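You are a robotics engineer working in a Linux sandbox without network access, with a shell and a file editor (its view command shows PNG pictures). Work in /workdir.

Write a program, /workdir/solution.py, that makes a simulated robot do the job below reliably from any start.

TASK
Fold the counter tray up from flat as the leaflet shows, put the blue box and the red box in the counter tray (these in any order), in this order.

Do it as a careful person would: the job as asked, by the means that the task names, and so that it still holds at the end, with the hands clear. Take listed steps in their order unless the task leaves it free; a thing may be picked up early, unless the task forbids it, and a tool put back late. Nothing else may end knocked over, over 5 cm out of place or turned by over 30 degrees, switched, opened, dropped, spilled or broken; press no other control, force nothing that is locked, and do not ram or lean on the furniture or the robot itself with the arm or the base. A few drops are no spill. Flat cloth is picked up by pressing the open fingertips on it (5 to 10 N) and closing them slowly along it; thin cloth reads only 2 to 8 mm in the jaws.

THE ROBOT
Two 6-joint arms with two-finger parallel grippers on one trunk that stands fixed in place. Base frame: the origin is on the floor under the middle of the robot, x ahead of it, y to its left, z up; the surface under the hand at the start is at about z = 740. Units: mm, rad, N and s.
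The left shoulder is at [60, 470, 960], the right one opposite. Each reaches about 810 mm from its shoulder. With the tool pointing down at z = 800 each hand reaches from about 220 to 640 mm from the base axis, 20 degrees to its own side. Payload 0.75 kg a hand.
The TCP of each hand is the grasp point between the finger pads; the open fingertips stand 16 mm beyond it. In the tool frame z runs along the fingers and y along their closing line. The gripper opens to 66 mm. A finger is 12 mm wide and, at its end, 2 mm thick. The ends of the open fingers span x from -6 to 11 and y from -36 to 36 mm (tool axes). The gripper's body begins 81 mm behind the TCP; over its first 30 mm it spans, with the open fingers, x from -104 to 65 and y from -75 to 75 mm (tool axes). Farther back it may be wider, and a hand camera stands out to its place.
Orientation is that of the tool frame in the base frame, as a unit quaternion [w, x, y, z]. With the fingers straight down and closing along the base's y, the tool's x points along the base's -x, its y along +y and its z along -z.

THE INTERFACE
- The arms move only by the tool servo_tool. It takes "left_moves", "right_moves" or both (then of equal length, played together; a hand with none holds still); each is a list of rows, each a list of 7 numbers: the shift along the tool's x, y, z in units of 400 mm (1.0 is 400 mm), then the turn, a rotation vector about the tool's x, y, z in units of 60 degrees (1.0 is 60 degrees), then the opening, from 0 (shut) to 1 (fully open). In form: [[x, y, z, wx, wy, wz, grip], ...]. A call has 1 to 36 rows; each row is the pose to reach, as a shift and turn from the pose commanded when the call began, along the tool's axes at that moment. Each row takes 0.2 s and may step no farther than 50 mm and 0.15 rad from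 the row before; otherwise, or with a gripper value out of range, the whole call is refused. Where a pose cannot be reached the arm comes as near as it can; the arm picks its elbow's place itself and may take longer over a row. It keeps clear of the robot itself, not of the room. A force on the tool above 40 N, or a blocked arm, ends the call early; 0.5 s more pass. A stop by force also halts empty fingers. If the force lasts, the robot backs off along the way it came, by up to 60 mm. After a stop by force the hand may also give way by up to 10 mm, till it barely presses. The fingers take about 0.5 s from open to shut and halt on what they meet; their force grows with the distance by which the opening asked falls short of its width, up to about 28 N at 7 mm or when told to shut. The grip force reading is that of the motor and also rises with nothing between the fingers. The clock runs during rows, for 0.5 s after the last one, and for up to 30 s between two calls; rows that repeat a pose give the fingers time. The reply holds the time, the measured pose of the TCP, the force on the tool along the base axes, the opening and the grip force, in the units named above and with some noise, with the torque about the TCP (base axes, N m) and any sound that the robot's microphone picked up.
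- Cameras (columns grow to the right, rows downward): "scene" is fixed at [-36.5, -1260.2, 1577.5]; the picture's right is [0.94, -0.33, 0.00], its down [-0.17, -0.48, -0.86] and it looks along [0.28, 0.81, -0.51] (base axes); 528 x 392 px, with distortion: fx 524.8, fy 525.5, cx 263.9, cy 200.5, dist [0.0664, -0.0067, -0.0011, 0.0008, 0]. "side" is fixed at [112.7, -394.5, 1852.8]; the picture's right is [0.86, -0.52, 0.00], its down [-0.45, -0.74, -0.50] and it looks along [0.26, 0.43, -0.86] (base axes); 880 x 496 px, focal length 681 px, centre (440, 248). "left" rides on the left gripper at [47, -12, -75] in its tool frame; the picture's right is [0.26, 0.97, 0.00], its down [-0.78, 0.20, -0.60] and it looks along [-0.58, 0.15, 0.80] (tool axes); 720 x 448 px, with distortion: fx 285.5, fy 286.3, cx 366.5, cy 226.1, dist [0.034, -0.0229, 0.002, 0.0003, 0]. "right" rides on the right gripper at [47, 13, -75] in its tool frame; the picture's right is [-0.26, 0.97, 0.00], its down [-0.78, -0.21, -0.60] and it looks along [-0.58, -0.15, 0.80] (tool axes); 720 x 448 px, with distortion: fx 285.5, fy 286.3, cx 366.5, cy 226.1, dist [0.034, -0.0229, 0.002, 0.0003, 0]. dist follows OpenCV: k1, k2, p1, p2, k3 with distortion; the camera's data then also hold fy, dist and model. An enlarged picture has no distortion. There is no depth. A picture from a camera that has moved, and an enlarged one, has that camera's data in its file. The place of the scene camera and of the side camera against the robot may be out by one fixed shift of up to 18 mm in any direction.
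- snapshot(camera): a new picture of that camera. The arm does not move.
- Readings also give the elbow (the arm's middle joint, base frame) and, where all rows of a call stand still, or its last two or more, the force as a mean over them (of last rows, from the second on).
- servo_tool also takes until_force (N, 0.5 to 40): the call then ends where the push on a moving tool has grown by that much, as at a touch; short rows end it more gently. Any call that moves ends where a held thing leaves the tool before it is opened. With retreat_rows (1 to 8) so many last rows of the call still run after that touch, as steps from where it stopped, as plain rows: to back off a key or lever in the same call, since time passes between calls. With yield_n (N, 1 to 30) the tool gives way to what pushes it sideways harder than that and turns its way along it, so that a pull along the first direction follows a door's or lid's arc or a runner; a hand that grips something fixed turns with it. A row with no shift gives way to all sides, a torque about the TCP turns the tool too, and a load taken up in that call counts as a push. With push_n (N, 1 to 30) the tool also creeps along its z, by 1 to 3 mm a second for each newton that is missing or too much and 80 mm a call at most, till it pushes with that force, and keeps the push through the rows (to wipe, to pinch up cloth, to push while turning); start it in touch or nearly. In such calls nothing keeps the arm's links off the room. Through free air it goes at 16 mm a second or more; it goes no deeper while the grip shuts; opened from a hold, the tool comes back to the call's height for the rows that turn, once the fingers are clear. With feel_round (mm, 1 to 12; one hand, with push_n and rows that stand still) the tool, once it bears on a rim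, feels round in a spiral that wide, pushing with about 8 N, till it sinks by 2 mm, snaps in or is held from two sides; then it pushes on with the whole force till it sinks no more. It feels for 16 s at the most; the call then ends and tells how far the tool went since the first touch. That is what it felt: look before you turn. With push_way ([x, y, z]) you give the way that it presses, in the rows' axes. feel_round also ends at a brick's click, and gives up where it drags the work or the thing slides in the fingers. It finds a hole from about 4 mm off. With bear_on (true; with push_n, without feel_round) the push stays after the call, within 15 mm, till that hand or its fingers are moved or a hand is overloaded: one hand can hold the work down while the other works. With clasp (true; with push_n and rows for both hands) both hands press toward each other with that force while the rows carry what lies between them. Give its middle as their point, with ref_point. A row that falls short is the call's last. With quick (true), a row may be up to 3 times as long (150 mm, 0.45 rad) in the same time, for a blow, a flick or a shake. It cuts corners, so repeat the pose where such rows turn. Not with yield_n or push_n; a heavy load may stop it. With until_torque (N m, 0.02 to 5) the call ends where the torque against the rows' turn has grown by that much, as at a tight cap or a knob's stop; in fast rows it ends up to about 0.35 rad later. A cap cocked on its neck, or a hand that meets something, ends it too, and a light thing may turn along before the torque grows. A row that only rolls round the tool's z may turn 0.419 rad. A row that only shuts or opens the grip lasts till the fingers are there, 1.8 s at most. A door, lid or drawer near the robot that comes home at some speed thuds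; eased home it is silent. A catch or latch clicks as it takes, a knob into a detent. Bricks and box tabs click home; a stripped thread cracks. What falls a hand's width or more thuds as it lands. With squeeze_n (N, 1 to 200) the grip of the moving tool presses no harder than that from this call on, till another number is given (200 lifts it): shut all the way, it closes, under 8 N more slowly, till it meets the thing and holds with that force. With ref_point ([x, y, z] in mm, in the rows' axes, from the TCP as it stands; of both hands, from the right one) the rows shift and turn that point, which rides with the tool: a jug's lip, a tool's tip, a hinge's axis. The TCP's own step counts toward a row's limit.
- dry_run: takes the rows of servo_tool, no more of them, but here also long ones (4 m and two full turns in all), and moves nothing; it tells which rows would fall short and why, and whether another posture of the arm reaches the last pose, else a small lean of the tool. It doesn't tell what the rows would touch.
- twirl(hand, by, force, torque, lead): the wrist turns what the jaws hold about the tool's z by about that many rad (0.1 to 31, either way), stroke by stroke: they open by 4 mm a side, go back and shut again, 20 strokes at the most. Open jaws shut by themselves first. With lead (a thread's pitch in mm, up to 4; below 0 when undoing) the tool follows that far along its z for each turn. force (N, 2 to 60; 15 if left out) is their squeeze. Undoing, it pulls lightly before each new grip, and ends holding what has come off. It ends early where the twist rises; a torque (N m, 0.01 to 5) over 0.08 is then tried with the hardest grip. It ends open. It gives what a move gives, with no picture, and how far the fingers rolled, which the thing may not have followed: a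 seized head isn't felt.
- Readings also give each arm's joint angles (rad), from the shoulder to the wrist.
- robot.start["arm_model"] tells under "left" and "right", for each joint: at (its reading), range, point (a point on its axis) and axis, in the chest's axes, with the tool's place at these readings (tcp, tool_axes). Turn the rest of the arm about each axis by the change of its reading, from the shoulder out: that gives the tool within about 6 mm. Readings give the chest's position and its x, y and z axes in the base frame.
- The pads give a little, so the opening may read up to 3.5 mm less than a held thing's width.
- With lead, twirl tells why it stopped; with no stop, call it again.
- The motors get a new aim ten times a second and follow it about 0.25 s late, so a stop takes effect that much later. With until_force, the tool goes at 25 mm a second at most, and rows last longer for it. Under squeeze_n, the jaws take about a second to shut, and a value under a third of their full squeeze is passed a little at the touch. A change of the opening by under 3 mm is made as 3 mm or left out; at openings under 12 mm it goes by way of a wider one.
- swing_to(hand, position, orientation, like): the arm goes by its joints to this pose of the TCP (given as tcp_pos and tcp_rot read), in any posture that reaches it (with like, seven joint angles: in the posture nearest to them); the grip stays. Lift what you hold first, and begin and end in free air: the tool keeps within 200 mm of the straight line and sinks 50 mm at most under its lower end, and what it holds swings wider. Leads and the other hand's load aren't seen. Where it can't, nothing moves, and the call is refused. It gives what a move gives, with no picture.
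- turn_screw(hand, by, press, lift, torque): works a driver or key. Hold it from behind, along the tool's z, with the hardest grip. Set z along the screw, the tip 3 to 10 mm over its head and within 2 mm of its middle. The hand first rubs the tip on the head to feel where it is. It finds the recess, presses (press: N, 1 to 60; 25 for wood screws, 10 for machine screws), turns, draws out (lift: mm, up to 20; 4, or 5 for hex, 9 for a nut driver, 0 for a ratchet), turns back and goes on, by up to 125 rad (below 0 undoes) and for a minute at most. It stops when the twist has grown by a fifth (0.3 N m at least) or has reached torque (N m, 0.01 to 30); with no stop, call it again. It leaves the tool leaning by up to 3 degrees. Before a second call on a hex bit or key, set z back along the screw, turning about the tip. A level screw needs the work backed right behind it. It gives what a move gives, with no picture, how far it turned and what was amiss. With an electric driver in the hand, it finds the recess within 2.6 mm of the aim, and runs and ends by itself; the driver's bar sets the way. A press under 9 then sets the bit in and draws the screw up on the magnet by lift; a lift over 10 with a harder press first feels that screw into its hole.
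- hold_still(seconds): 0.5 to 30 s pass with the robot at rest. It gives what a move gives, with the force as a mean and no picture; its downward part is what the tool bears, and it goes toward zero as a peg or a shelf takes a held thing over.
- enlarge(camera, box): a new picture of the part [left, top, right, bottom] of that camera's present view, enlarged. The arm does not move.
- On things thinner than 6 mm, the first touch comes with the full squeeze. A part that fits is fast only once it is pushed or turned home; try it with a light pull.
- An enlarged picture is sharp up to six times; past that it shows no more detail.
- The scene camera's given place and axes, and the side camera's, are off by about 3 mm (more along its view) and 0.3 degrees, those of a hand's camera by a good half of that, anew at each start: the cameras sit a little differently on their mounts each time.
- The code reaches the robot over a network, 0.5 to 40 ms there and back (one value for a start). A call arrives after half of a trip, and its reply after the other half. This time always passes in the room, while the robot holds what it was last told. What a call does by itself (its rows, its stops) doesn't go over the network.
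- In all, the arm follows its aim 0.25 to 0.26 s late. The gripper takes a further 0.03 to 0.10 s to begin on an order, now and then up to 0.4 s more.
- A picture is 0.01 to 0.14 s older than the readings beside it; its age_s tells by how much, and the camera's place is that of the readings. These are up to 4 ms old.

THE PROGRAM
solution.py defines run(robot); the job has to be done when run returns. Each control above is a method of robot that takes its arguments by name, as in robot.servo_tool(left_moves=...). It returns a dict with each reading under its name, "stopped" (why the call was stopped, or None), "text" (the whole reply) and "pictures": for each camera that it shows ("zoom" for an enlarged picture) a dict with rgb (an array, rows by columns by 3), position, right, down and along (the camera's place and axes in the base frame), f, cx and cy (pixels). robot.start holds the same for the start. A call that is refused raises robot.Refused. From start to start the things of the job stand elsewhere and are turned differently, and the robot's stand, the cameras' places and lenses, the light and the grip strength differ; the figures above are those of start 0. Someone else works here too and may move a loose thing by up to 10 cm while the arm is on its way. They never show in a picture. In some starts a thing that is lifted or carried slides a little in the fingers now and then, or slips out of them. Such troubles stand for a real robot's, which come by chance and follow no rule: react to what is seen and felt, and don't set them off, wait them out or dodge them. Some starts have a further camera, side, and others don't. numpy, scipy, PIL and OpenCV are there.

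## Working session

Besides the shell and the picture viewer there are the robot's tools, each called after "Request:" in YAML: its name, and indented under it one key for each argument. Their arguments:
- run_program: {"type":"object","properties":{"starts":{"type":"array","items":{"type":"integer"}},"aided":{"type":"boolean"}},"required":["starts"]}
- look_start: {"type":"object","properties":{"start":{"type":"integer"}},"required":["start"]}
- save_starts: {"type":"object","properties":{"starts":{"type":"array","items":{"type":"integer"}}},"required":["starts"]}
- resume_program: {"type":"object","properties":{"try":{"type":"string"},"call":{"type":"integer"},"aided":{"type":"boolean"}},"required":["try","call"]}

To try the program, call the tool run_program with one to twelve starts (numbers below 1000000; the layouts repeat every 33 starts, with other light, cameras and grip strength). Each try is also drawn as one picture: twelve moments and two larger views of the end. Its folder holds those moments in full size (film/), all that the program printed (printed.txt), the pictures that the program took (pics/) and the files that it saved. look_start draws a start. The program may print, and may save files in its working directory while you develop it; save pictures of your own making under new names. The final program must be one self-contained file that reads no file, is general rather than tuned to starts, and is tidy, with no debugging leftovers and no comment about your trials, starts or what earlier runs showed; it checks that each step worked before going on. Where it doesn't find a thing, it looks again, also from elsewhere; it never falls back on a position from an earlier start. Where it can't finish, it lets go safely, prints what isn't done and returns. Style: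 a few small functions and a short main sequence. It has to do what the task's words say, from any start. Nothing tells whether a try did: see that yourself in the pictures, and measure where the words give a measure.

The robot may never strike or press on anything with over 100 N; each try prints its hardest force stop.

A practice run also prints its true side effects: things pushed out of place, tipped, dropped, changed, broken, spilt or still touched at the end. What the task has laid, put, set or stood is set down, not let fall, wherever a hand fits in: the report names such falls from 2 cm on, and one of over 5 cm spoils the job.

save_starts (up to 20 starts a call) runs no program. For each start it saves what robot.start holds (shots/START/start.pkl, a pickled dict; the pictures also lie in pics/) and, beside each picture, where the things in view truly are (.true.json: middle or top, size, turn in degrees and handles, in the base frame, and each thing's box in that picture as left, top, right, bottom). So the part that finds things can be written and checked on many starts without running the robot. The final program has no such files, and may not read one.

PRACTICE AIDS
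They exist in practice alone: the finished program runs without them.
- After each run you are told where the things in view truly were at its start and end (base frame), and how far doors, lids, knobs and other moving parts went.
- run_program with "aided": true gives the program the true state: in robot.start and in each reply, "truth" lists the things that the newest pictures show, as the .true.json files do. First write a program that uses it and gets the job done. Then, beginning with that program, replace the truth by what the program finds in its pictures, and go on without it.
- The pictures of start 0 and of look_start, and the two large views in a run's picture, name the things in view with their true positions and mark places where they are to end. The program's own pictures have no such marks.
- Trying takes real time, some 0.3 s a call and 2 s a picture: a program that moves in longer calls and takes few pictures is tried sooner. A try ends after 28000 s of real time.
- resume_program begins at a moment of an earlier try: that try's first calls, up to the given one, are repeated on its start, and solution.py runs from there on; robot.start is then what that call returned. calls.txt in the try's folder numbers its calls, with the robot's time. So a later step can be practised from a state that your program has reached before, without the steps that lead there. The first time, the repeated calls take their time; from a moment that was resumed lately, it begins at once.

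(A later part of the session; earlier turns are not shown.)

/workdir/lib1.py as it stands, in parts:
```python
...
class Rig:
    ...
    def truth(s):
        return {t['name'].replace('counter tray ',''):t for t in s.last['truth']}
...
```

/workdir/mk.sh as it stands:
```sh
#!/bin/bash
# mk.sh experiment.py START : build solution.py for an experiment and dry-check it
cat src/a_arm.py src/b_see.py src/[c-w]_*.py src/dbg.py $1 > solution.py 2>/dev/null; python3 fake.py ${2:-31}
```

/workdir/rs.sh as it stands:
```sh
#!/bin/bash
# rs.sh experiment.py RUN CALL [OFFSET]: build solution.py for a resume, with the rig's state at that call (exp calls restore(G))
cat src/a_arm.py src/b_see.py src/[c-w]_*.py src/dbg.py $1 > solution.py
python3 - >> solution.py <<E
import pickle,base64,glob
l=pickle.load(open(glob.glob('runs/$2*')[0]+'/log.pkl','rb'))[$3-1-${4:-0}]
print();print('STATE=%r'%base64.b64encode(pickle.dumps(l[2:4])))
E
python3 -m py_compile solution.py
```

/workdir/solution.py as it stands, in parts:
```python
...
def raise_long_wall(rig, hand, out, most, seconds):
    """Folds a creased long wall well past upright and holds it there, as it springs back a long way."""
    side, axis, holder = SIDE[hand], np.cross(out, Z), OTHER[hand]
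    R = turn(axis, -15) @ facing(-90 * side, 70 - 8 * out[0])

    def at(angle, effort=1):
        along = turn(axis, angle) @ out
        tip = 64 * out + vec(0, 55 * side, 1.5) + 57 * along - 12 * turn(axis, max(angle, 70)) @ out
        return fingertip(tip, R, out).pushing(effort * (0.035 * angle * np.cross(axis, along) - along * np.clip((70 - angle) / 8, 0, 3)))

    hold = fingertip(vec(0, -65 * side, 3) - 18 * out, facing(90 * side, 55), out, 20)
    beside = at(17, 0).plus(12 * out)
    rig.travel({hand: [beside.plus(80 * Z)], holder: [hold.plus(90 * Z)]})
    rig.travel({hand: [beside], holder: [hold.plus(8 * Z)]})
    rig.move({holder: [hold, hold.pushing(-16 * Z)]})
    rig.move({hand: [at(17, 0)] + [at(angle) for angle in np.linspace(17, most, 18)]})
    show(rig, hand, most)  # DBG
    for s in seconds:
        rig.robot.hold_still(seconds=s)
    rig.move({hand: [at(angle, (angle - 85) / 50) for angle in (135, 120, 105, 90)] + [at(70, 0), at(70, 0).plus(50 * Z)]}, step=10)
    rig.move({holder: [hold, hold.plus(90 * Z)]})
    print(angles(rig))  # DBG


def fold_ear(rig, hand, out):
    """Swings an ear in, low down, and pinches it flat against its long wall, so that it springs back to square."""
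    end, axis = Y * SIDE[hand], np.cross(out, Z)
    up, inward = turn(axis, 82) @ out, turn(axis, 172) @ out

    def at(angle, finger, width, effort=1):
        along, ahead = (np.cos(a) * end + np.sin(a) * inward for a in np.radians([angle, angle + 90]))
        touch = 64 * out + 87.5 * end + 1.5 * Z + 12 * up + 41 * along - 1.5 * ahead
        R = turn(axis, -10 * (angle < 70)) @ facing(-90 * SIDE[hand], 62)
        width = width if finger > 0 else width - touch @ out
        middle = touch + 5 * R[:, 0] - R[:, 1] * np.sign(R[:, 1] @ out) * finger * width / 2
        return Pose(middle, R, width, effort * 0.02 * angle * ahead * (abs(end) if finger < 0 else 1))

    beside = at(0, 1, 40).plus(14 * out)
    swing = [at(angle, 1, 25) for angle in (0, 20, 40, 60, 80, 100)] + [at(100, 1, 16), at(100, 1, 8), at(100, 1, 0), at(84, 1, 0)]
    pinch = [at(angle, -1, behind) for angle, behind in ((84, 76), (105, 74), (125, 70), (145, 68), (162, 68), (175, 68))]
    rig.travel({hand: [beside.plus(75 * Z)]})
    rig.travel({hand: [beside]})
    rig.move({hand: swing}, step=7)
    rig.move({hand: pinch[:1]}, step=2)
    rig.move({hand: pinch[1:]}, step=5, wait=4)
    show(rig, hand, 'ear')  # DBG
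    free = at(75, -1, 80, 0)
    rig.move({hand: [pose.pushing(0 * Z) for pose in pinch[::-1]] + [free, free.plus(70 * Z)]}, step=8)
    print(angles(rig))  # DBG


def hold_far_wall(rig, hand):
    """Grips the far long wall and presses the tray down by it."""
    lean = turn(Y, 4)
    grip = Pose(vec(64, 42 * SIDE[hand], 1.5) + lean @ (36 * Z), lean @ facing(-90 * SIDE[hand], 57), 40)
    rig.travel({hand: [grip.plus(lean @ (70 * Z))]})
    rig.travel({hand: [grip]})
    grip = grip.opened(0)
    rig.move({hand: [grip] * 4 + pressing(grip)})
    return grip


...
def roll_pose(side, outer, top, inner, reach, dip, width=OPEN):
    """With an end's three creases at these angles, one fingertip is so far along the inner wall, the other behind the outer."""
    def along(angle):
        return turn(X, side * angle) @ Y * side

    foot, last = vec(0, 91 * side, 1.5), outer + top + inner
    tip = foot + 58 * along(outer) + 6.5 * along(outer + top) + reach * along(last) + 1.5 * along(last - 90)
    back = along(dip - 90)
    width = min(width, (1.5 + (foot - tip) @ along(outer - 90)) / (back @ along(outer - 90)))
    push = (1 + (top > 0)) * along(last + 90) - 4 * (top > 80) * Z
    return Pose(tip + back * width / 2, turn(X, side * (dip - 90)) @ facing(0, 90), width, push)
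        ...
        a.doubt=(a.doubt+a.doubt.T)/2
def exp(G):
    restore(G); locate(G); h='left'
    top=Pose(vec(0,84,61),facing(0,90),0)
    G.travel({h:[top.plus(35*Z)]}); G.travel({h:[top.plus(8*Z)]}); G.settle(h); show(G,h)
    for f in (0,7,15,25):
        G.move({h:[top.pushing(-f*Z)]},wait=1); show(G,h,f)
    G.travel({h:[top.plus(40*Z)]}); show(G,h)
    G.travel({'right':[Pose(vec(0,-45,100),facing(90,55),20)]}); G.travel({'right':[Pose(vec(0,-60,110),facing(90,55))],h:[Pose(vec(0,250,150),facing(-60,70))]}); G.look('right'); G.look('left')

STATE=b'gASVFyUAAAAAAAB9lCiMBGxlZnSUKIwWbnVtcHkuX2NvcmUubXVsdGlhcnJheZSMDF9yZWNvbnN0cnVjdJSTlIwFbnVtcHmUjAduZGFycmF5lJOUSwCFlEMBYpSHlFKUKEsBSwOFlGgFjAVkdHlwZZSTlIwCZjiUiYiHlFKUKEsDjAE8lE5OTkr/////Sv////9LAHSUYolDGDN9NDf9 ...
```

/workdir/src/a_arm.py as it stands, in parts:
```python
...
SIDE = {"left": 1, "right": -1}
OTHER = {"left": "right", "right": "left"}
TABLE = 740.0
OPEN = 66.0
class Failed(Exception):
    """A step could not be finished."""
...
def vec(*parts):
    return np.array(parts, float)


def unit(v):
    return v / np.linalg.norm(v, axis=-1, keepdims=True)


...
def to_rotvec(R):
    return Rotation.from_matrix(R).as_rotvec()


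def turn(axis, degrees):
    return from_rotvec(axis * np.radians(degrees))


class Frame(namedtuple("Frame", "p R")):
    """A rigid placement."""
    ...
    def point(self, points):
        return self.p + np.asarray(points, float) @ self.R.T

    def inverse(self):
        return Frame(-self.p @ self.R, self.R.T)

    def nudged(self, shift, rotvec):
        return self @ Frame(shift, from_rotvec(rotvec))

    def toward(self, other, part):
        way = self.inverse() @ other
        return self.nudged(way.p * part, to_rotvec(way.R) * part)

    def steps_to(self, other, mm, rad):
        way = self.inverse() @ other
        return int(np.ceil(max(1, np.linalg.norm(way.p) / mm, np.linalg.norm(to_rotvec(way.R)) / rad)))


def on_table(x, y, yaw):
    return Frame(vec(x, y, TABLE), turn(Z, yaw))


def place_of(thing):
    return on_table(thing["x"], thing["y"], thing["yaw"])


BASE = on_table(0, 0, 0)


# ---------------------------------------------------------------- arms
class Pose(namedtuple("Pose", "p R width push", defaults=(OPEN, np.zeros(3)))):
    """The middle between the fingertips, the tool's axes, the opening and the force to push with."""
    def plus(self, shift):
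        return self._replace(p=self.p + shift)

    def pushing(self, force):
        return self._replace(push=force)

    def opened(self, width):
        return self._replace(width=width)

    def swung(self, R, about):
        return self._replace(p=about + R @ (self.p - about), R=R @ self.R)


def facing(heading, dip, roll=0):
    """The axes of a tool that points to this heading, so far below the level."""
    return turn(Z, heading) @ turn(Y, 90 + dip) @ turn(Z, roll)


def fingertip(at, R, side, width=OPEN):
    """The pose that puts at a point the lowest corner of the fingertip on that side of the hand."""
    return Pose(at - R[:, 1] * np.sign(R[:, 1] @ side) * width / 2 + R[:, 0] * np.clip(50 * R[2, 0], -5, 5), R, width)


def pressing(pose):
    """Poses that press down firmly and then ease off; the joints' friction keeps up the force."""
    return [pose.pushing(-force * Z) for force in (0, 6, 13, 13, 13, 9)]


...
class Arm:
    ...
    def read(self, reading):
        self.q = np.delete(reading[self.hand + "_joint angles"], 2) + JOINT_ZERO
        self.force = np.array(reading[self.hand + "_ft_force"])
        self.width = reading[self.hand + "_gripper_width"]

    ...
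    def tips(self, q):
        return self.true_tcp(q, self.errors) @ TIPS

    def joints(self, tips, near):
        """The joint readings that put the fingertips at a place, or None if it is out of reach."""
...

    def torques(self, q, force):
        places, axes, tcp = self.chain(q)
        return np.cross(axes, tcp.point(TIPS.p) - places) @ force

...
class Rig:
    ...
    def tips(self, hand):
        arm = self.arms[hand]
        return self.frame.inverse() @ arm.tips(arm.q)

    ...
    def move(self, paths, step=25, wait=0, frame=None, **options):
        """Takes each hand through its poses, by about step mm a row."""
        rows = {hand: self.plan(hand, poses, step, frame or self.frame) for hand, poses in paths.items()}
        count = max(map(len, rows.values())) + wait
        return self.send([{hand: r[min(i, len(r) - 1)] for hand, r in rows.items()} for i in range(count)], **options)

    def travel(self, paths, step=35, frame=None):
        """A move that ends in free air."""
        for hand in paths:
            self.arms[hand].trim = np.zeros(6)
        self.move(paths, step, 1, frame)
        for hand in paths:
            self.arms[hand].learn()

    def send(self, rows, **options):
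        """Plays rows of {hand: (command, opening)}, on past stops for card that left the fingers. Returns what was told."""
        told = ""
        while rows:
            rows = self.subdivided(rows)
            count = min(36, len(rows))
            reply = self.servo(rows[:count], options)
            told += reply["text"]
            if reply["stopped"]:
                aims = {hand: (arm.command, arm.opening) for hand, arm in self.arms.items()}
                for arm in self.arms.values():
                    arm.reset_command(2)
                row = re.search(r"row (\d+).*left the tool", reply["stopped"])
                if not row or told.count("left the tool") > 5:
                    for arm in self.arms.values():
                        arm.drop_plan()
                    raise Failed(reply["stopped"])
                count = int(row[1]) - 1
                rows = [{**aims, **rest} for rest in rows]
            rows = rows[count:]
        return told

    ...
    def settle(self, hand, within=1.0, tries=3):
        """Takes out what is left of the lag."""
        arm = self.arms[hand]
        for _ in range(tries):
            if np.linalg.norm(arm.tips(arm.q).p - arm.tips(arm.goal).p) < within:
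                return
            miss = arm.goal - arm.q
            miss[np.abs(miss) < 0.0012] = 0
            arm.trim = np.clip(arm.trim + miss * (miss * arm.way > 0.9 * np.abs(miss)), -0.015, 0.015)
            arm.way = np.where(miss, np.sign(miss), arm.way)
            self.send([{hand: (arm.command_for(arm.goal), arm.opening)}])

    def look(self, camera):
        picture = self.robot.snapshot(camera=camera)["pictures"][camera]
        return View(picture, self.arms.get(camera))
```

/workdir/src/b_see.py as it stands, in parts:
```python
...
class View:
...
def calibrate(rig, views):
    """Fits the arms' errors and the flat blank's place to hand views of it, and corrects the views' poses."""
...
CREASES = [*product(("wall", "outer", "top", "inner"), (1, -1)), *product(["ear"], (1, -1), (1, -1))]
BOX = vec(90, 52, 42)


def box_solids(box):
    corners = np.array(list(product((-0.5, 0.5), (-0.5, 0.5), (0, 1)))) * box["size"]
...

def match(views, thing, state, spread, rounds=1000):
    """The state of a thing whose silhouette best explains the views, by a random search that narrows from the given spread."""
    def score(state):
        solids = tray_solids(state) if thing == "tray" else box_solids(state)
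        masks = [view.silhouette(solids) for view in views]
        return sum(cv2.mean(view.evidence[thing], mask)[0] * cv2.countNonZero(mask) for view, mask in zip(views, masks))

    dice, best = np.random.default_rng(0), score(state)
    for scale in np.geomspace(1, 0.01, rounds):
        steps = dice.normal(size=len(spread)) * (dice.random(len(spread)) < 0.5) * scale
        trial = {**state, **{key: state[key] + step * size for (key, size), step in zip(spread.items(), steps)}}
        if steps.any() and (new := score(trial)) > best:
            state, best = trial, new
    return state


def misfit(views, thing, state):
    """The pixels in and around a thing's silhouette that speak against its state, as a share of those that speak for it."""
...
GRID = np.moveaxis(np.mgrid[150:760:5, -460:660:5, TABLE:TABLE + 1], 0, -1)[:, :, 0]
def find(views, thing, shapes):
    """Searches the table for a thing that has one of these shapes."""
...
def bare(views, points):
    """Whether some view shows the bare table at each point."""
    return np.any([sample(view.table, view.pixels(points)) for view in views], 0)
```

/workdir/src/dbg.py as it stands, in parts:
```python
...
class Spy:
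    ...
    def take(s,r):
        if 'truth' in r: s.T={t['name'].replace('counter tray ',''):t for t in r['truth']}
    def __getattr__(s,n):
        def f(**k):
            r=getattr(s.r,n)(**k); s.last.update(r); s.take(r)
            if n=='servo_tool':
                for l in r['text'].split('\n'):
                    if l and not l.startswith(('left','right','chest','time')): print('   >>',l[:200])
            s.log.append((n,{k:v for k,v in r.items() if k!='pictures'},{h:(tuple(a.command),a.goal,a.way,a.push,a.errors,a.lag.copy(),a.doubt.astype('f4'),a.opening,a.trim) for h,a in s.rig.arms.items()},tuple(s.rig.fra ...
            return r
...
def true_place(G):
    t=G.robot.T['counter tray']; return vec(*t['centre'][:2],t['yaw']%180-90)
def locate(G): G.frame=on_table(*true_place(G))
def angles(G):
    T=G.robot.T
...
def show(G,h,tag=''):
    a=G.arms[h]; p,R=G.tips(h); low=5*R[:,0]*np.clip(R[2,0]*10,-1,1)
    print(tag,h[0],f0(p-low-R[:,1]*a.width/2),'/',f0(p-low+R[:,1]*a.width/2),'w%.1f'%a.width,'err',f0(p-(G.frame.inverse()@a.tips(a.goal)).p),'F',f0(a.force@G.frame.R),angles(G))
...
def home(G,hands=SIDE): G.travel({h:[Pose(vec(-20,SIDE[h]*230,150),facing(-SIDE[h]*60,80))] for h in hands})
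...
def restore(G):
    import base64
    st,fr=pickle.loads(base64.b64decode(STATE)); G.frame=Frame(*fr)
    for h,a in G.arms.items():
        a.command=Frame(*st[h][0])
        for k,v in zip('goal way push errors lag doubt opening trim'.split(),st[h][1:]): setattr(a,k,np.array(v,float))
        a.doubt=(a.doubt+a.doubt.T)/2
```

```bash
cd /workdir && cat > src/c_fold.py <<'EOF'
# ---------------------------------------------------------------- looking

def survey(rig):
    """Views of the whole table from both hands."""
    views = []
    for x, y, z, heading, dip in ((300, 250, 300, 0, 97), (330, 260, 300, -10, 70), (430, 270, 250, -80, 80)):
        rig.travel({hand: [Pose(vec(x, y * side, z), facing(heading * side, dip))] for hand, side in SIDE.items()}, frame=BASE)
        views += [rig.look(hand) for hand in SIDE]
    return views


def find_all(rig):
    """Finds the flat blank and the boxes, and calibrates the arms roughly. Returns the views."""
    views = survey(rig)
    scene = rig.look("scene")
    rig.tray = find(views + [scene], "tray", [rig.tray])
    calibrate(rig, views)
    for colour in BOXES:
        rig.boxes[colour] = find(views + [scene], colour, LYING[:1])
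    check(rig, 'found')  # DBG
    return views + [scene]


def calibrate_closely(rig):
    views = []
    for x, y, z, heading, dip, roll in ((-60, 230, 170, -70, 95, 0), (60, 200, 120, -115, 75, 0), (-20, 120, 150, -90, 55, -110),
                                        (-90, 150, 130, -40, 80, 0), (0, 200, 100, -90, 60, -40), (0, 170, 200, -80, 90, 0)):
        rig.travel({hand: [Pose(vec(x, y * side, z), facing(heading * side, dip, roll * side))] for hand, side in SIDE.items()})
        views += [rig.look(hand) for hand in SIDE]
    sightings = calibrate(rig, views)
    check(rig, 'calibrated')  # DBG
    if min(map(sightings.count, SIDE)) < 3:
        raise Failed("the hand cameras see too little of the blank")


def locate(rig, hands=SIDE, guesses=({},)):
    """Looks where the tray now lies, and which of some guesses at the creases that were last moved is nearest."""
    over = on_table(np.clip(rig.tray["x"], 330, 420), np.clip(rig.tray["y"], -110, 110), 0)
    rig.travel({hand: [Pose(vec(0, 170 * SIDE[hand], 200), facing(-80 * SIDE[hand], 90))] for hand in hands}, frame=over)
    views = [rig.look(hand) for hand in hands]
    shapes = [{**rig.tray, **guess} for guess in guesses]
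    spread = {"x": 10, "y": 10, "yaw": 4, **{crease: 3 for crease in CREASES if rig.tray[crease]}, **dict.fromkeys(guesses[0], 15)}
    tray = min((match(views, "tray", shape, spread) for shape in shapes), key=lambda tray: misfit(views, "tray", tray))
    if misfit(views, "tray", tray) > 0.06:
        print('lost', misfit(views, "tray", tray))  # DBG
        if len(hands) < 2:
            raise Failed("the tray isn't as it was expected")
        views += survey(rig)
        tray = match(views, "tray", find(views + [rig.look("scene")], "tray", shapes), spread)
    rig.tray = tray
    check(rig, 'm%.3f' % misfit(views, "tray", tray))  # DBG


def locate_box(rig, colour, hand):
    """Looks for a box under a hand and, if it isn't there, all over the table."""
    views = [rig.look(hand)]
    box = match(views, colour, rig.boxes[colour], {"x": 30, "y": 30, "yaw": 30}, 600)
    print('box m%.3f' % misfit(views, colour, box))  # DBG
    if misfit(views, colour, box) > 0.2:
        box = find(views + survey(rig) + [rig.look("scene")], colour, LYING)
    rig.boxes[colour] = box
    check(rig, colour)  # DBG


# ---------------------------------------------------------------- boxes

def grasp_for(rig, box):
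    """A hand, and its pose in the box's frame, that can grip a box by its long sides."""
    for dip, hand in product((90, 78, 65), sorted(SIDE, key=lambda hand: -SIDE[hand] * (box["y"] - 80))):
        inward = turn(Z, -30 * SIDE[hand]) @ X
        for heading in sorted((0, 180), key=lambda heading: -turn(Z, box["yaw"] + heading)[:, 0] @ inward):
            grasp = Pose((box["size"][2] - 17) * Z, facing(heading, dip))
            if rig.arms[hand].can_reach(place_of(box) @ grasp) and rig.arms[hand].can_reach(place_of(box) @ grasp.plus(110 * Z)):
                return hand, grasp
    raise Failed("the box is out of reach")


def pick(rig, colour):
    """Grips a box, once it is seen to lie right under the hand."""
    for _ in range(4):
        hand, grasp = grasp_for(rig, rig.boxes[colour])
        expected = place_of(rig.boxes[colour])
        rig.travel({OTHER[hand]: [Pose(vec(300, -300 * SIDE[hand], 260), facing(30 * SIDE[hand], 90))],
                    hand: [Pose(*BASE.inverse() @ expected @ grasp.plus(110 * Z))]}, frame=BASE)
        locate_box(rig, colour, hand)
        if expected.steps_to(place_of(rig.boxes[colour]), 20, 0.3) == 1:
            break
    else:
        raise Failed(f"the {colour} box is never where it was last seen")
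    frame, low = place_of(rig.boxes[colour]), grasp.plus(rig.boxes[colour]["z"] * Z)
    rig.travel({hand: [low.plus(40 * Z)]}, frame=frame)
    rig.move({hand: [low]}, 15, frame=frame)
    if rig.arms[hand].lagging() < 9:
        rig.move({hand: [low.opened(0)]}, wait=3, frame=frame, squeeze_n=14)
        show(rig, hand, 'grip %.1f' % rig.robot.last[hand + '_grip_force'])  # DBG
        if abs(rig.arms[hand].width - rig.boxes[colour]["size"][1]) < 6:
            return hand, grasp.opened(0)
    raise Failed(f"the fingers missed the {colour} box")


def put(rig, colour, hand, grasp, goal, floor, lift):
    """Carries a gripped box, no higher than needed, and sets it down at a goal."""
    box = rig.boxes[colour]
    goal = goal @ Frame(0 * Z, turn(Z, 180 * (grasp.R[1, 1] < 0)))
    told = rig.move({hand: [grasp.plus(lift * Z)]}, 12, frame=place_of(box))
    show(rig, hand, 'lifted')  # DBG
    told += rig.move({hand: [grasp.plus(lift * Z)]}, 20, frame=goal)
    held = "left the tool" not in told and abs(rig.arms[hand].width - box["size"][1]) < 6
    if held:
        rig.settle(hand, 1.5)
        down = grasp.plus(floor * Z)
        rig.move({hand: [down, down.pushing(-2 * Z)]}, 10, 1, goal)
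        show(rig, hand, 'down')  # DBG
        rig.move({hand: [down.opened(box["size"][1] + 7).plus(z * Z) for z in (0, 0, 0, 10, 50)]}, 12, frame=goal, squeeze_n=200)
        box.update(x=goal.p[0], y=goal.p[1], z=floor, yaw=np.degrees(to_rotvec(goal.R)[2]))
    rig.move({hand: [grasp.plus(130 * Z).opened(OPEN)]}, wait=1, frame=goal, squeeze_n=200)
    locate_box(rig, colour, hand)


# ---------------------------------------------------------------- making room

def work_place(views):
    """Where both hands can fold the tray, with its floor on the table and room behind it."""
    def room(x):
        return bare(views, vec(*product((x - 105, x - 95, x - 85, x + 180, x + 190), range(-250, 251, 20), [TABLE]))).sum()

    return on_table(max((372, 362, 382, 392), key=room), 10, 0)


def clearance(points, start, goal):
    """How far points lie from the blank on its way to the goal, and from the hands as they fold it there."""
    zones = [(start.toward(goal, part), half) for part in np.linspace(0.1, 1, 10) for half in ((122, 147), (62, 214))]
    zones += [(goal, (150, 150)), (goal.nudged(15 * X, 0 * Z), (60, 360))]
    return np.min([np.linalg.norm(np.maximum(np.abs(frame.inverse().point(points)[..., :2]) - half, 0), axis=-1)
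                   for frame, half in zones], 0)


def park(rig, colour, views, goal):
    """Moves a box to a clear spot, if it is in the way."""
    box = place_of(rig.boxes[colour])
    if clearance(box.point(vec(*product((-0.5, 0, 0.5), repeat=3)) * BOX), rig.frame, goal).min() > 15:
        return False
    hand, grasp = pick(rig, colour)
    taken = ~bare(views, GRID) & (np.linalg.norm(GRID - box.p, axis=-1) > 75) & (clearance(GRID, rig.frame, rig.frame) > 10)
    room = 5 * cv2.distanceTransform(cv2.medianBlur(np.uint8(~taken), 3), cv2.DIST_L2, 3)
    reach = GRID - rig.arms[hand].shoulder
    usable = (clearance(GRID, rig.frame, goal) > 80) & (abs(np.hypot(reach[..., 0], reach[..., 1]) - 410) < 130)
    best = np.unravel_index((1000 * usable + np.minimum(room, 125) - 0.2 * np.linalg.norm(GRID - box.p, axis=-1)).argmax(), room.shape)
    print('park', colour, GRID[best], room[best]); cv2.imwrite('room_%s.png' % colour, room * (1 + usable))  # DBG
    put(rig, colour, hand, grasp, on_table(*GRID[best][:2], np.degrees(np.arctan2(*reach[best][1::-1]))), 0, 20)
    return True


def slide(rig, goal):
    """Slides the blank toward a goal under the fingertips: of both hands or, without turning it, of the one that reaches."""
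    way = rig.frame.inverse() @ goal
    way = STILL.toward(way, 1 / STILL.steps_to(way, 1000, 0.9))
    middle = {hand: fingertip(3 * Z, facing(-65 * side, 68), X, 0) for hand, side in SIDE.items()}
    touch = {hand: middle[hand].plus(100 * side * Y).swung(STILL.toward(way, -0.5).R, 0 * Z) for hand, side in SIDE.items()}
    touch = {hand: pose.swung(rig.frame.R.T, 0 * Z) for hand, pose in touch.items()}
    hands = [hand for hand in SIDE if rig.arms[hand].can_reach(rig.frame @ touch[hand])]
    if len(hands) < 2:
        touch, way = {hand: middle[hand].swung(rig.frame.R.T, 0 * Z) for hand in hands}, Frame(0.7 * way.p, np.eye(3))
    paths = {}
    for hand, pose in touch.items():
        drag = 4 * unit(way.point(pose.p) - pose.p)
        paths[hand] = [Pose(*STILL.toward(way, part) @ pose, 0, drag * (part > 0) - 9 * Z)
                       for part in np.linspace(0, 1, STILL.steps_to(way, 8, 0.05) + 1)]
    rig.travel({hand: [pose.plus(90 * Z), pose.plus(10 * Z)] for hand, pose in touch.items()})
    rig.move({hand: [touch[hand]] + path for hand, path in paths.items()}, wait=1)
    for hand in paths: show(rig, hand, 'slid')  # DBG
    rig.move({hand: [path[-1].pushing(0 * Z).plus(z * Z) for z in (0, 15, 90)] for hand, path in paths.items()})


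def make_room(rig):
    """Clears the boxes out of the way, slides the blank to the work place and calibrates the arms on it."""
    views = find_all(rig)
    goal = work_place(views)
    for _ in range(8):
        if not any([park(rig, colour, views, goal) for colour in BOXES]):
            locate(rig)
            if rig.frame.steps_to(goal, 9, 0.06) == 1:
                return calibrate_closely(rig)
            slide(rig, goal)
    raise Failed("the blank doesn't get to the work place")


# ---------------------------------------------------------------- folding

def crease_long_wall(rig, side):
    """Bends a flat long wall up a little: one fingertip pins its crease, the other lifts its free edge."""
    hand, out, axis = "left", side * X, -side * Y
    astride = fingertip(125.3 * out + 70 * Y, turn(axis, -2.3) @ facing(-90, 82 + 5 * side), out)
    rig.travel({hand: [astride.plus(70 * Z)]})
    rig.travel({hand: [astride.plus(8 * Z)]})
    rig.move({hand: [astride, astride.pushing(-13 * Z - 3 * out)]}, wait=2)
    pinch = Pose(np.r_[rig.tips(hand).p[:2], astride.p[2]], astride.R, 44, -17 * Z - 3 * out)

    def lifted(degrees):
        return pinch.swung(turn(axis, degrees), np.r_[pinch.p[:2], 3] - 31 * out)

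    for angles, press, step, squeeze in ((np.r_[0, 0:4:0.5, 4:10:1.5], 1, 25, 8), (np.r_[10:39:2, 38, 38], 1, 8, 11),
                                         ((38, 32, 26, 19), 0.75, 5, 11)):
        rig.move({hand: [lifted(angle).pushing(press * pinch.push) for angle in angles]}, step, squeeze_n=squeeze)
        show(rig, hand, 'crease')  # DBG
        if rig.arms[hand].width < 50:
            break
    free = lifted(angles[-1]).opened(OPEN if rig.arms[hand].width >= 50 else 44)
    rig.move({hand: [free] + [free.pushing(0 * Z).plus(z * Z) for z in (0, 10, 60)]}, squeeze_n=200)
    locate(rig, guesses=[{("wall", side): 12}])


def raise_long_wall(rig, side):
    """Folds a creased long wall well past upright and holds it there, as it springs back a long way."""
    hand, holder, out, axis = "left", "right", side * X, -side * Y
    R = turn(axis, -15) @ facing(-90, 70 - 8 * side)

    def at(angle, effort=1):
        along = turn(axis, angle) @ out
        tip = 64 * out + vec(0, 55, 1.5) + 57 * along - 12 * turn(axis, max(angle, 70)) @ out
        return fingertip(tip, R, out).pushing(effort * (0.035 * angle * np.cross(axis, along) - along * np.clip((70 - angle) / 8, 0, 3)))

    start = max(17, rig.tray["wall", side] - 10)
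    hold = fingertip(vec(0, -65, 3) - 12 * out, facing(90, 55), out, 20)
    beside = at(start, 0).plus(12 * out)
    rig.travel({hand: [beside.plus(80 * Z)], holder: [hold.plus(90 * Z)]})
    rig.travel({hand: [beside], holder: [hold.plus(8 * Z)]})
    rig.move({holder: [hold, hold.pushing(-16 * Z)]})
    rig.move({hand: [at(start, 0)] + [at(angle) for angle in np.linspace(start, 139, 18)]})
    show(rig, hand, 'over')  # DBG
    rig.robot.hold_still(seconds=30)
    rig.move({hand: [at(angle, (angle - 85) / 50) for angle in (125, 110, 95)] + [at(70, 0), at(70, 0).plus(50 * Z)]}, 10)
    rig.move({holder: [hold, hold.plus(90 * Z)]})
    locate(rig, guesses=[{("wall", side): angle, ("ear", side, 1): 0, ("ear", side, -1): 0} for angle in (84, 30)])


def fold_long_walls(rig):
    for step, enough, tries in ((crease_long_wall, 11, 4), (raise_long_wall, 81, 2)):
        for side, _ in product((1, -1), range(tries)):
            if rig.tray["wall", side] < enough:
                step(rig, side)
        if min(rig.tray["wall", 1], rig.tray["wall", -1]) < enough - 6:
            raise Failed("a long wall doesn't stay up")


def grip_far_wall(rig, hand):
    """Grips the far long wall and presses the tray down by it."""
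    lean = turn(Y, 90 - rig.tray["wall", 1])
    grip = Pose(vec(64, 42 * SIDE[hand], 1.5) + lean @ (36 * Z), lean @ facing(-90 * SIDE[hand], 57), 40)
    rig.travel({hand: [grip.plus(lean @ (70 * Z))]})
    rig.travel({hand: [grip]})
    grip = grip.opened(0)
    rig.move({hand: [grip] * 3 + pressing(grip)})
    return grip


def fold_ear(rig, hand, side):
    """Swings an ear in, low down, and pinches it flat against its long wall, so that it springs back to square."""
    out, end = side * X, SIDE[hand] * Y
    up, inward = (turn(Y, -side * (rig.tray["wall", side] + more)) @ out for more in (0, 90))

    def at(angle, finger, width, effort=1):
        along, ahead = (np.cos(a) * end + np.sin(a) * inward for a in np.radians([angle, angle + 90]))
        touch = 64 * out + 87.5 * end + 1.5 * Z + 12 * up + 41 * along - 1.5 * ahead
        R = turn(Y, 10 * side * (angle < 70)) @ facing(-90 * SIDE[hand], 62)
        width = width if finger > 0 else width - touch @ out
        middle = touch + 5 * R[:, 0] - R[:, 1] * np.sign(R[:, 1] @ out) * finger * width / 2
        return Pose(middle, R, width, effort * 0.02 * angle * ahead * (Y if finger < 0 else 1))

    beside = at(0, 1, 40).plus(18 * out)
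    swing = [at(angle, 1, 25) for angle in (0, 20, 40, 60, 80, 100)] + [at(100, 1, 16), at(100, 1, 8), at(100, 1, 0), at(84, 1, 0)]
    pinch = [at(angle, -1, behind) for angle, behind in ((84, 76), (105, 74), (125, 70), (145, 68), (162, 68), (175, 68))]
    rig.travel({hand: [beside.plus(75 * Z)]})
    rig.travel({hand: [beside]})
    rig.move({hand: swing}, 7)
    rig.move({hand: pinch[:1]}, 2)
    rig.move({hand: pinch[1:]}, 5, wait=3)
    show(rig, hand, 'ear')  # DBG
    free = at(75, -1, 80, 0)
    rig.move({hand: [pose.pushing(0 * Z) for pose in pinch[::-1]] + [free, free.plus(70 * Z)]}, 8)
    locate(rig, [hand], [{("ear", side, SIDE[hand]): angle} for angle in (90, 30)])


def under_end(end, angle, reach):
    """The lower fingertip under an end's flap, which stands at this angle, so far from its foot."""
    return fingertip(vec(25, 91 * end, 1.5) + reach * end * turn(X, end * angle) @ Y, turn(X, -52 * end) @ facing(0, 90), -Z)


def raise_end(rig, hand, grip):
    """The holder tips the tray so that the hand gets under the end's flap, then holds the floor while the hand bends it up."""
    end, holder = SIDE[hand], OTHER[hand]
    rig.travel({hand: [under_end(end, 2, 134).plus(80 * Z)]})
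    rig.travel({hand: [under_end(end, 2, 134)]})
    rig.move({holder: [grip, grip.plus(28 * Z)]}, 8, wait=1)
    rig.move({hand: [under_end(end, 2, 104)]}, 10)
    free, hold = grip.opened(20), fingertip(vec(10, -45 * end, 3), facing(90 * end, 55), X, 20)
    rig.move({holder: [grip, grip, free, free]}, 8)
    rig.travel({holder: [free.plus(45 * Z), hold.plus(80 * Z), hold.plus(8 * Z)]})
    rig.move({holder: pressing(hold)})
    show(rig, holder, 'hold')  # DBG
    rig.move({hand: [under_end(end, angle, 104).pushing(turn(X, end * angle) @ Z) for angle in range(2, 70, 6)]}, 12)
    rig.move({hand: [under_end(end, *place) for place in ((50, 104), (30, 104), (20, 110), (20, 150))]}, 12)
    locate(rig, [hand], [{("outer", end): angle} for angle in (28, 0)])
    return hold


def rolling(end, outer, top, inner, reach, dip, width=OPEN):
    """With an end's three creases at these angles, one fingertip is so far along the inner wall, the other behind the outer."""
    def along(angle):
        return turn(X, end * angle) @ Y * end

    foot, last, back = vec(0, 91 * end, 1.5), outer + top + inner, along(dip - 90)
    tip = foot + 58 * along(outer) + 6.5 * along(outer + top) + reach * along(last) + 1.5 * along(last - 90)
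    width = min(width, (1.5 + (foot - tip) @ along(outer - 90)) / (back @ along(outer - 90)))
    push = (1 + (top > 0)) * along(last + 90) - 4 * (top > 80) * Z
    return Pose(tip + back * width / 2, turn(X, end * (dip - 90)) @ facing(0, 90), width, push)


def astride_end(end, width, height, lean, press):
    """The fingers on both sides of an end wall, the hand leaning outward."""
    R = turn(X, -end * lean)
    return Pose(vec(0, 92.5 * end, height) - end * width / 2 * R @ Y, R @ facing(0, 90), width, -press * Z)


def roll_end(rig, hand):
    """Rolls the inner wall over the ears. Rocking the hand lifts its tabs over the floor and then draws them into the slots."""
    end = SIDE[hand]
    over = [rolling(end, *row) for row in (
        (45, 0, 0, 28, 50, 0), (65, 0, 0, 28, 50, 0), (85, 0, 0, 28, 50, 0), (91, 18, 13, 30, 50, 0), (91, 45, 13, 30, 50),
        (90, 70, 13, 26, 55), (90, 95, 15, 22, 62), (90, 95, 40, 26, 75), (90, 95, 58, 33, 85))]
    start = Pose(vec(0, 200 * end, 26), over[0].R, 0)
    rig.travel({hand: [start.plus(vec(0, 45 * end, 70)), start.plus(45 * end * Y), start]}, 25)
    rig.move({hand: over}, 6)
    show(rig, hand, 'rolled')  # DBG
    for rows in (((28, 22, -3, 3), (29, 16, -5, 3)), ((24, 16, -5, 0), (18, 17, -2, -1), (13, 18, 2, -1), (6, 18, 5, -1)),
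                 ((6, 17, 0, 4), (6, 15, -6, 8))):
        rig.move({hand: [astride_end(end, *row) for row in rows]}, 6, wait=2)
        show(rig, hand, 'rock')  # DBG
    rig.move({hand: [astride_end(end, width, 15, -3, 6) for width in (10, 13, 16)]
              + [astride_end(end, 10, height, 0, 0).opened(30) for height in (15, 90)]})


def press_end(rig, hand):
    """Presses a rolled end wall's tabs home."""
    top = Pose(vec(0, 87 * SIDE[hand], 61), facing(-90 * SIDE[hand], 92), 40)
    rig.travel({hand: [top.plus(50 * Z), top.plus(10 * Z)]})
    rig.move({hand: [top.pushing(-force * Z) for force in (0, 8, 16, 22)]}, wait=3)
    show(rig, hand, 'pressed')  # DBG
    rig.move({hand: [top, top.plus(50 * Z)]})


def fold_end(rig, hand):
    end, holder = SIDE[hand], OTHER[hand]
    grip = grip_far_wall(rig, holder)
    locate(rig, [hand])
    for side, _ in product((1, -1), range(2)):
        if rig.tray["ear", side, end] < 70:
            fold_ear(rig, hand, side)
    if min(rig.tray["ear", 1, end], rig.tray["ear", -1, end]) < 70:
        raise Failed("an ear doesn't stay in")
    hold = raise_end(rig, hand, grip)
    if rig.tray["outer", end] < 16:
        raise Failed("the end wall doesn't come up")
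    roll_end(rig, hand)
    rig.move({holder: [hold, hold.plus(90 * Z)]})
    locate(rig, guesses=[dict(zip(product(("outer", "top", "inner"), [end]), angles)) for angles in ((90, 90, 90), (45, 45, 45))])
    if rig.tray["outer", end] < 80:
        raise Failed("the tabs don't hold")
    press_end(rig, hand)


def load(rig, colour):
    """Sets a box down in its half of the tray."""
    locate(rig)
    put(rig, colour, *pick(rig, colour), rig.frame.nudged(34 * BOXES[colour] * Y, 0 * Z), 3, 85)


EOF
python3 - <<'EOF'
s=open('src/a_arm.py').read()
s=s.replace("BASE = on_table(0, 0, 0)\n","BASE = on_table(0, 0, 0)\nSTILL = Frame(np.zeros(3), np.eye(3))\n")
s=s.replace('''    def torques(self''','''    def can_reach(self, tips):
        q = self.joints(tips, vec(0, 0.7, 1.3, 0, 1.1, 0))
        return q is not None and 0.45 < q[2] < 2.55 and abs(q[5]) < 2.7

    def lagging(self):
        return np.linalg.norm(self.tips(self.q).p - self.tips(self.goal).p)

    def torques(self''')
s=s.replace("if np.linalg.norm(arm.tips(arm.q).p - arm.tips(arm.goal).p) < within:","if arm.lagging() < within:")
open('src/a_arm.py','w').write(s)
s=open('src/b_see.py').read()
s=s.replace("BOX = vec(90, 52, 42)\n",'''BOX = vec(90, 52, 42)
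BOXES = {"blue": 1, "red": -1}
LYING = [{"z": 0, "size": BOX[order]} for order in ([0, 1, 2], [0, 2, 1], [1, 2, 0])]
''')
s=s.replace('''def match(views, thing, state, spread, rounds=1000):''','''def match(views, thing, guess, spread, rounds=1500):''')
s=s.replace('''        return sum(cv2.mean(view.evidence[thing], mask)[0] * cv2.countNonZero(mask) for view, mask in zip(views, masks))
''','''        return (sum(cv2.mean(view.evidence[thing], mask)[0] * cv2.countNonZero(mask) for view, mask in zip(views, masks))
                - 10 * sum(((state[key] - guess[key]) / size) ** 2 for key, size in spread.items()))
''')
s=s.replace("    dice, best = np.random.default_rng(0), score(state)\n","    dice, state, best = np.random.default_rng(0), guess, score(guess)\n")
s=s.replace("(dice.random(len(spread)) < 0.5)","(dice.random(len(spread)) < 2 / len(spread))")
open('src/b_see.py','w').write(s)
s=open('src/dbg.py').read()
s=s.replace("def locate(G): G.frame=on_table(*true_place(G))\n",'''def truth(G):
    T=G.robot.T; o={}
    if 'counter tray' not in T: return o
    t=T['counter tray']; flip=np.cos(np.radians(t['yaw']-90-G.tray['yaw']))<0; L,R,N,F=('left','right','front','back') if flip else ('right','left','back','front')
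    o=dict(x=t['centre'][0],y=t['centre'][1],yaw=(t['yaw']-G.tray['yaw'])%180-90+G.tray['yaw'])
    for s,a in((1,F),(-1,N)):
        o['wall',s]=T.get(a+' wall',{}).get('now')
        for e,b in((1,L),(-1,R)):
            o['ear',s,e]=T.get(f'{b} {a} ear',{}).get('now')
            for k,n in(('outer','outer wall'),('top','wall top'),('inner','inner wall')): o[k,e]=T.get(b+' '+n,{}).get('now')
    return {k:v for k,v in o.items() if v is not None}
def check(G,tag):
    o=''
    if tag not in BOXES:
        for k,v in truth(G).items():
            d=G.tray[k]-v
            if isinstance(k,str): o+=' %.1f'%d
            elif abs(d)>(1.5 if k[0]=='wall' else 5): o+=' %s%+d'%(k[0][:2]+''.join('+-'[i<0] for i in k[1:]),round(d))
    for c,b in G.boxes.items():
        t=G.robot.T.get(c+' box')
        if t and tag in(c,'found'): o+=' %s %d,%d,%d'%(c,round(b['x']-t['centre'][0]),round(b['y']-t['centre'][1]),round((b['yaw']-t['yaw']+90)%180-90))
    print('#%d'%len(G.robot.log),tag,o)
''')
s=s.replace("tuple(s.rig.frame)))","tuple(s.rig.frame),dict(s.rig.tray),{c:dict(b) for c,b in s.rig.boxes.items()}))")
s=s.replace("st,fr=pickle.loads(base64.b64decode(STATE)); G.frame=Frame(*fr)","st,fr,G.tray,G.boxes=pickle.loads(base64.b64decode(STATE))")
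s=s.replace("if 'truth' in r: s.T={t['name'].replace('counter tray ',''):t for t in r['truth']}","if 'truth' in r: s.T.update({t['name'].replace('counter tray ',''):t for t in r['truth']})")
open('src/dbg.py','w').write(s)
open('e17.py','w').write('''def exp(G):
    make_room(G); fold_long_walls(G)
    for h in SIDE: fold_end(G,h)
    for c in BOXES: load(G,c)
''')
EOF
sed -i 's/l\[2:4\]/l[2:6]/' rs.sh; sed -i 's/; python3 fake.py.*/; python3 -m py_compile solution.py; python3 -m pyflakes solution.py 2>\&1 | head/' mk.sh; ./mk.sh e17.py; python3 -c "
import pickle
print([ (round(j['range'][0],2),round(j['range'][1],2)) for j in pickle.load(open('shots/0/start.pkl','rb'))['arm_model']['left']['joints']])"
```

```text
python3.13: No module named pyflakesTraceback (most recent call last):
  File "<string>", line 3, in <module>
    print([ (round(j['range'][0],2),round(j['range'][1],2)) for j in pickle.load(open('shots/0/start.pkl','rb'))['arm_model']['left']['joints']])
                                                                     ~~~~~~~~~~~~~~~~~~~~~~~~~~~~~~~~~~~~~~~~~~~~~~~~~~~~~~~~~~~~~~~~^^^^^^^^^^
KeyError: 'joints'
```

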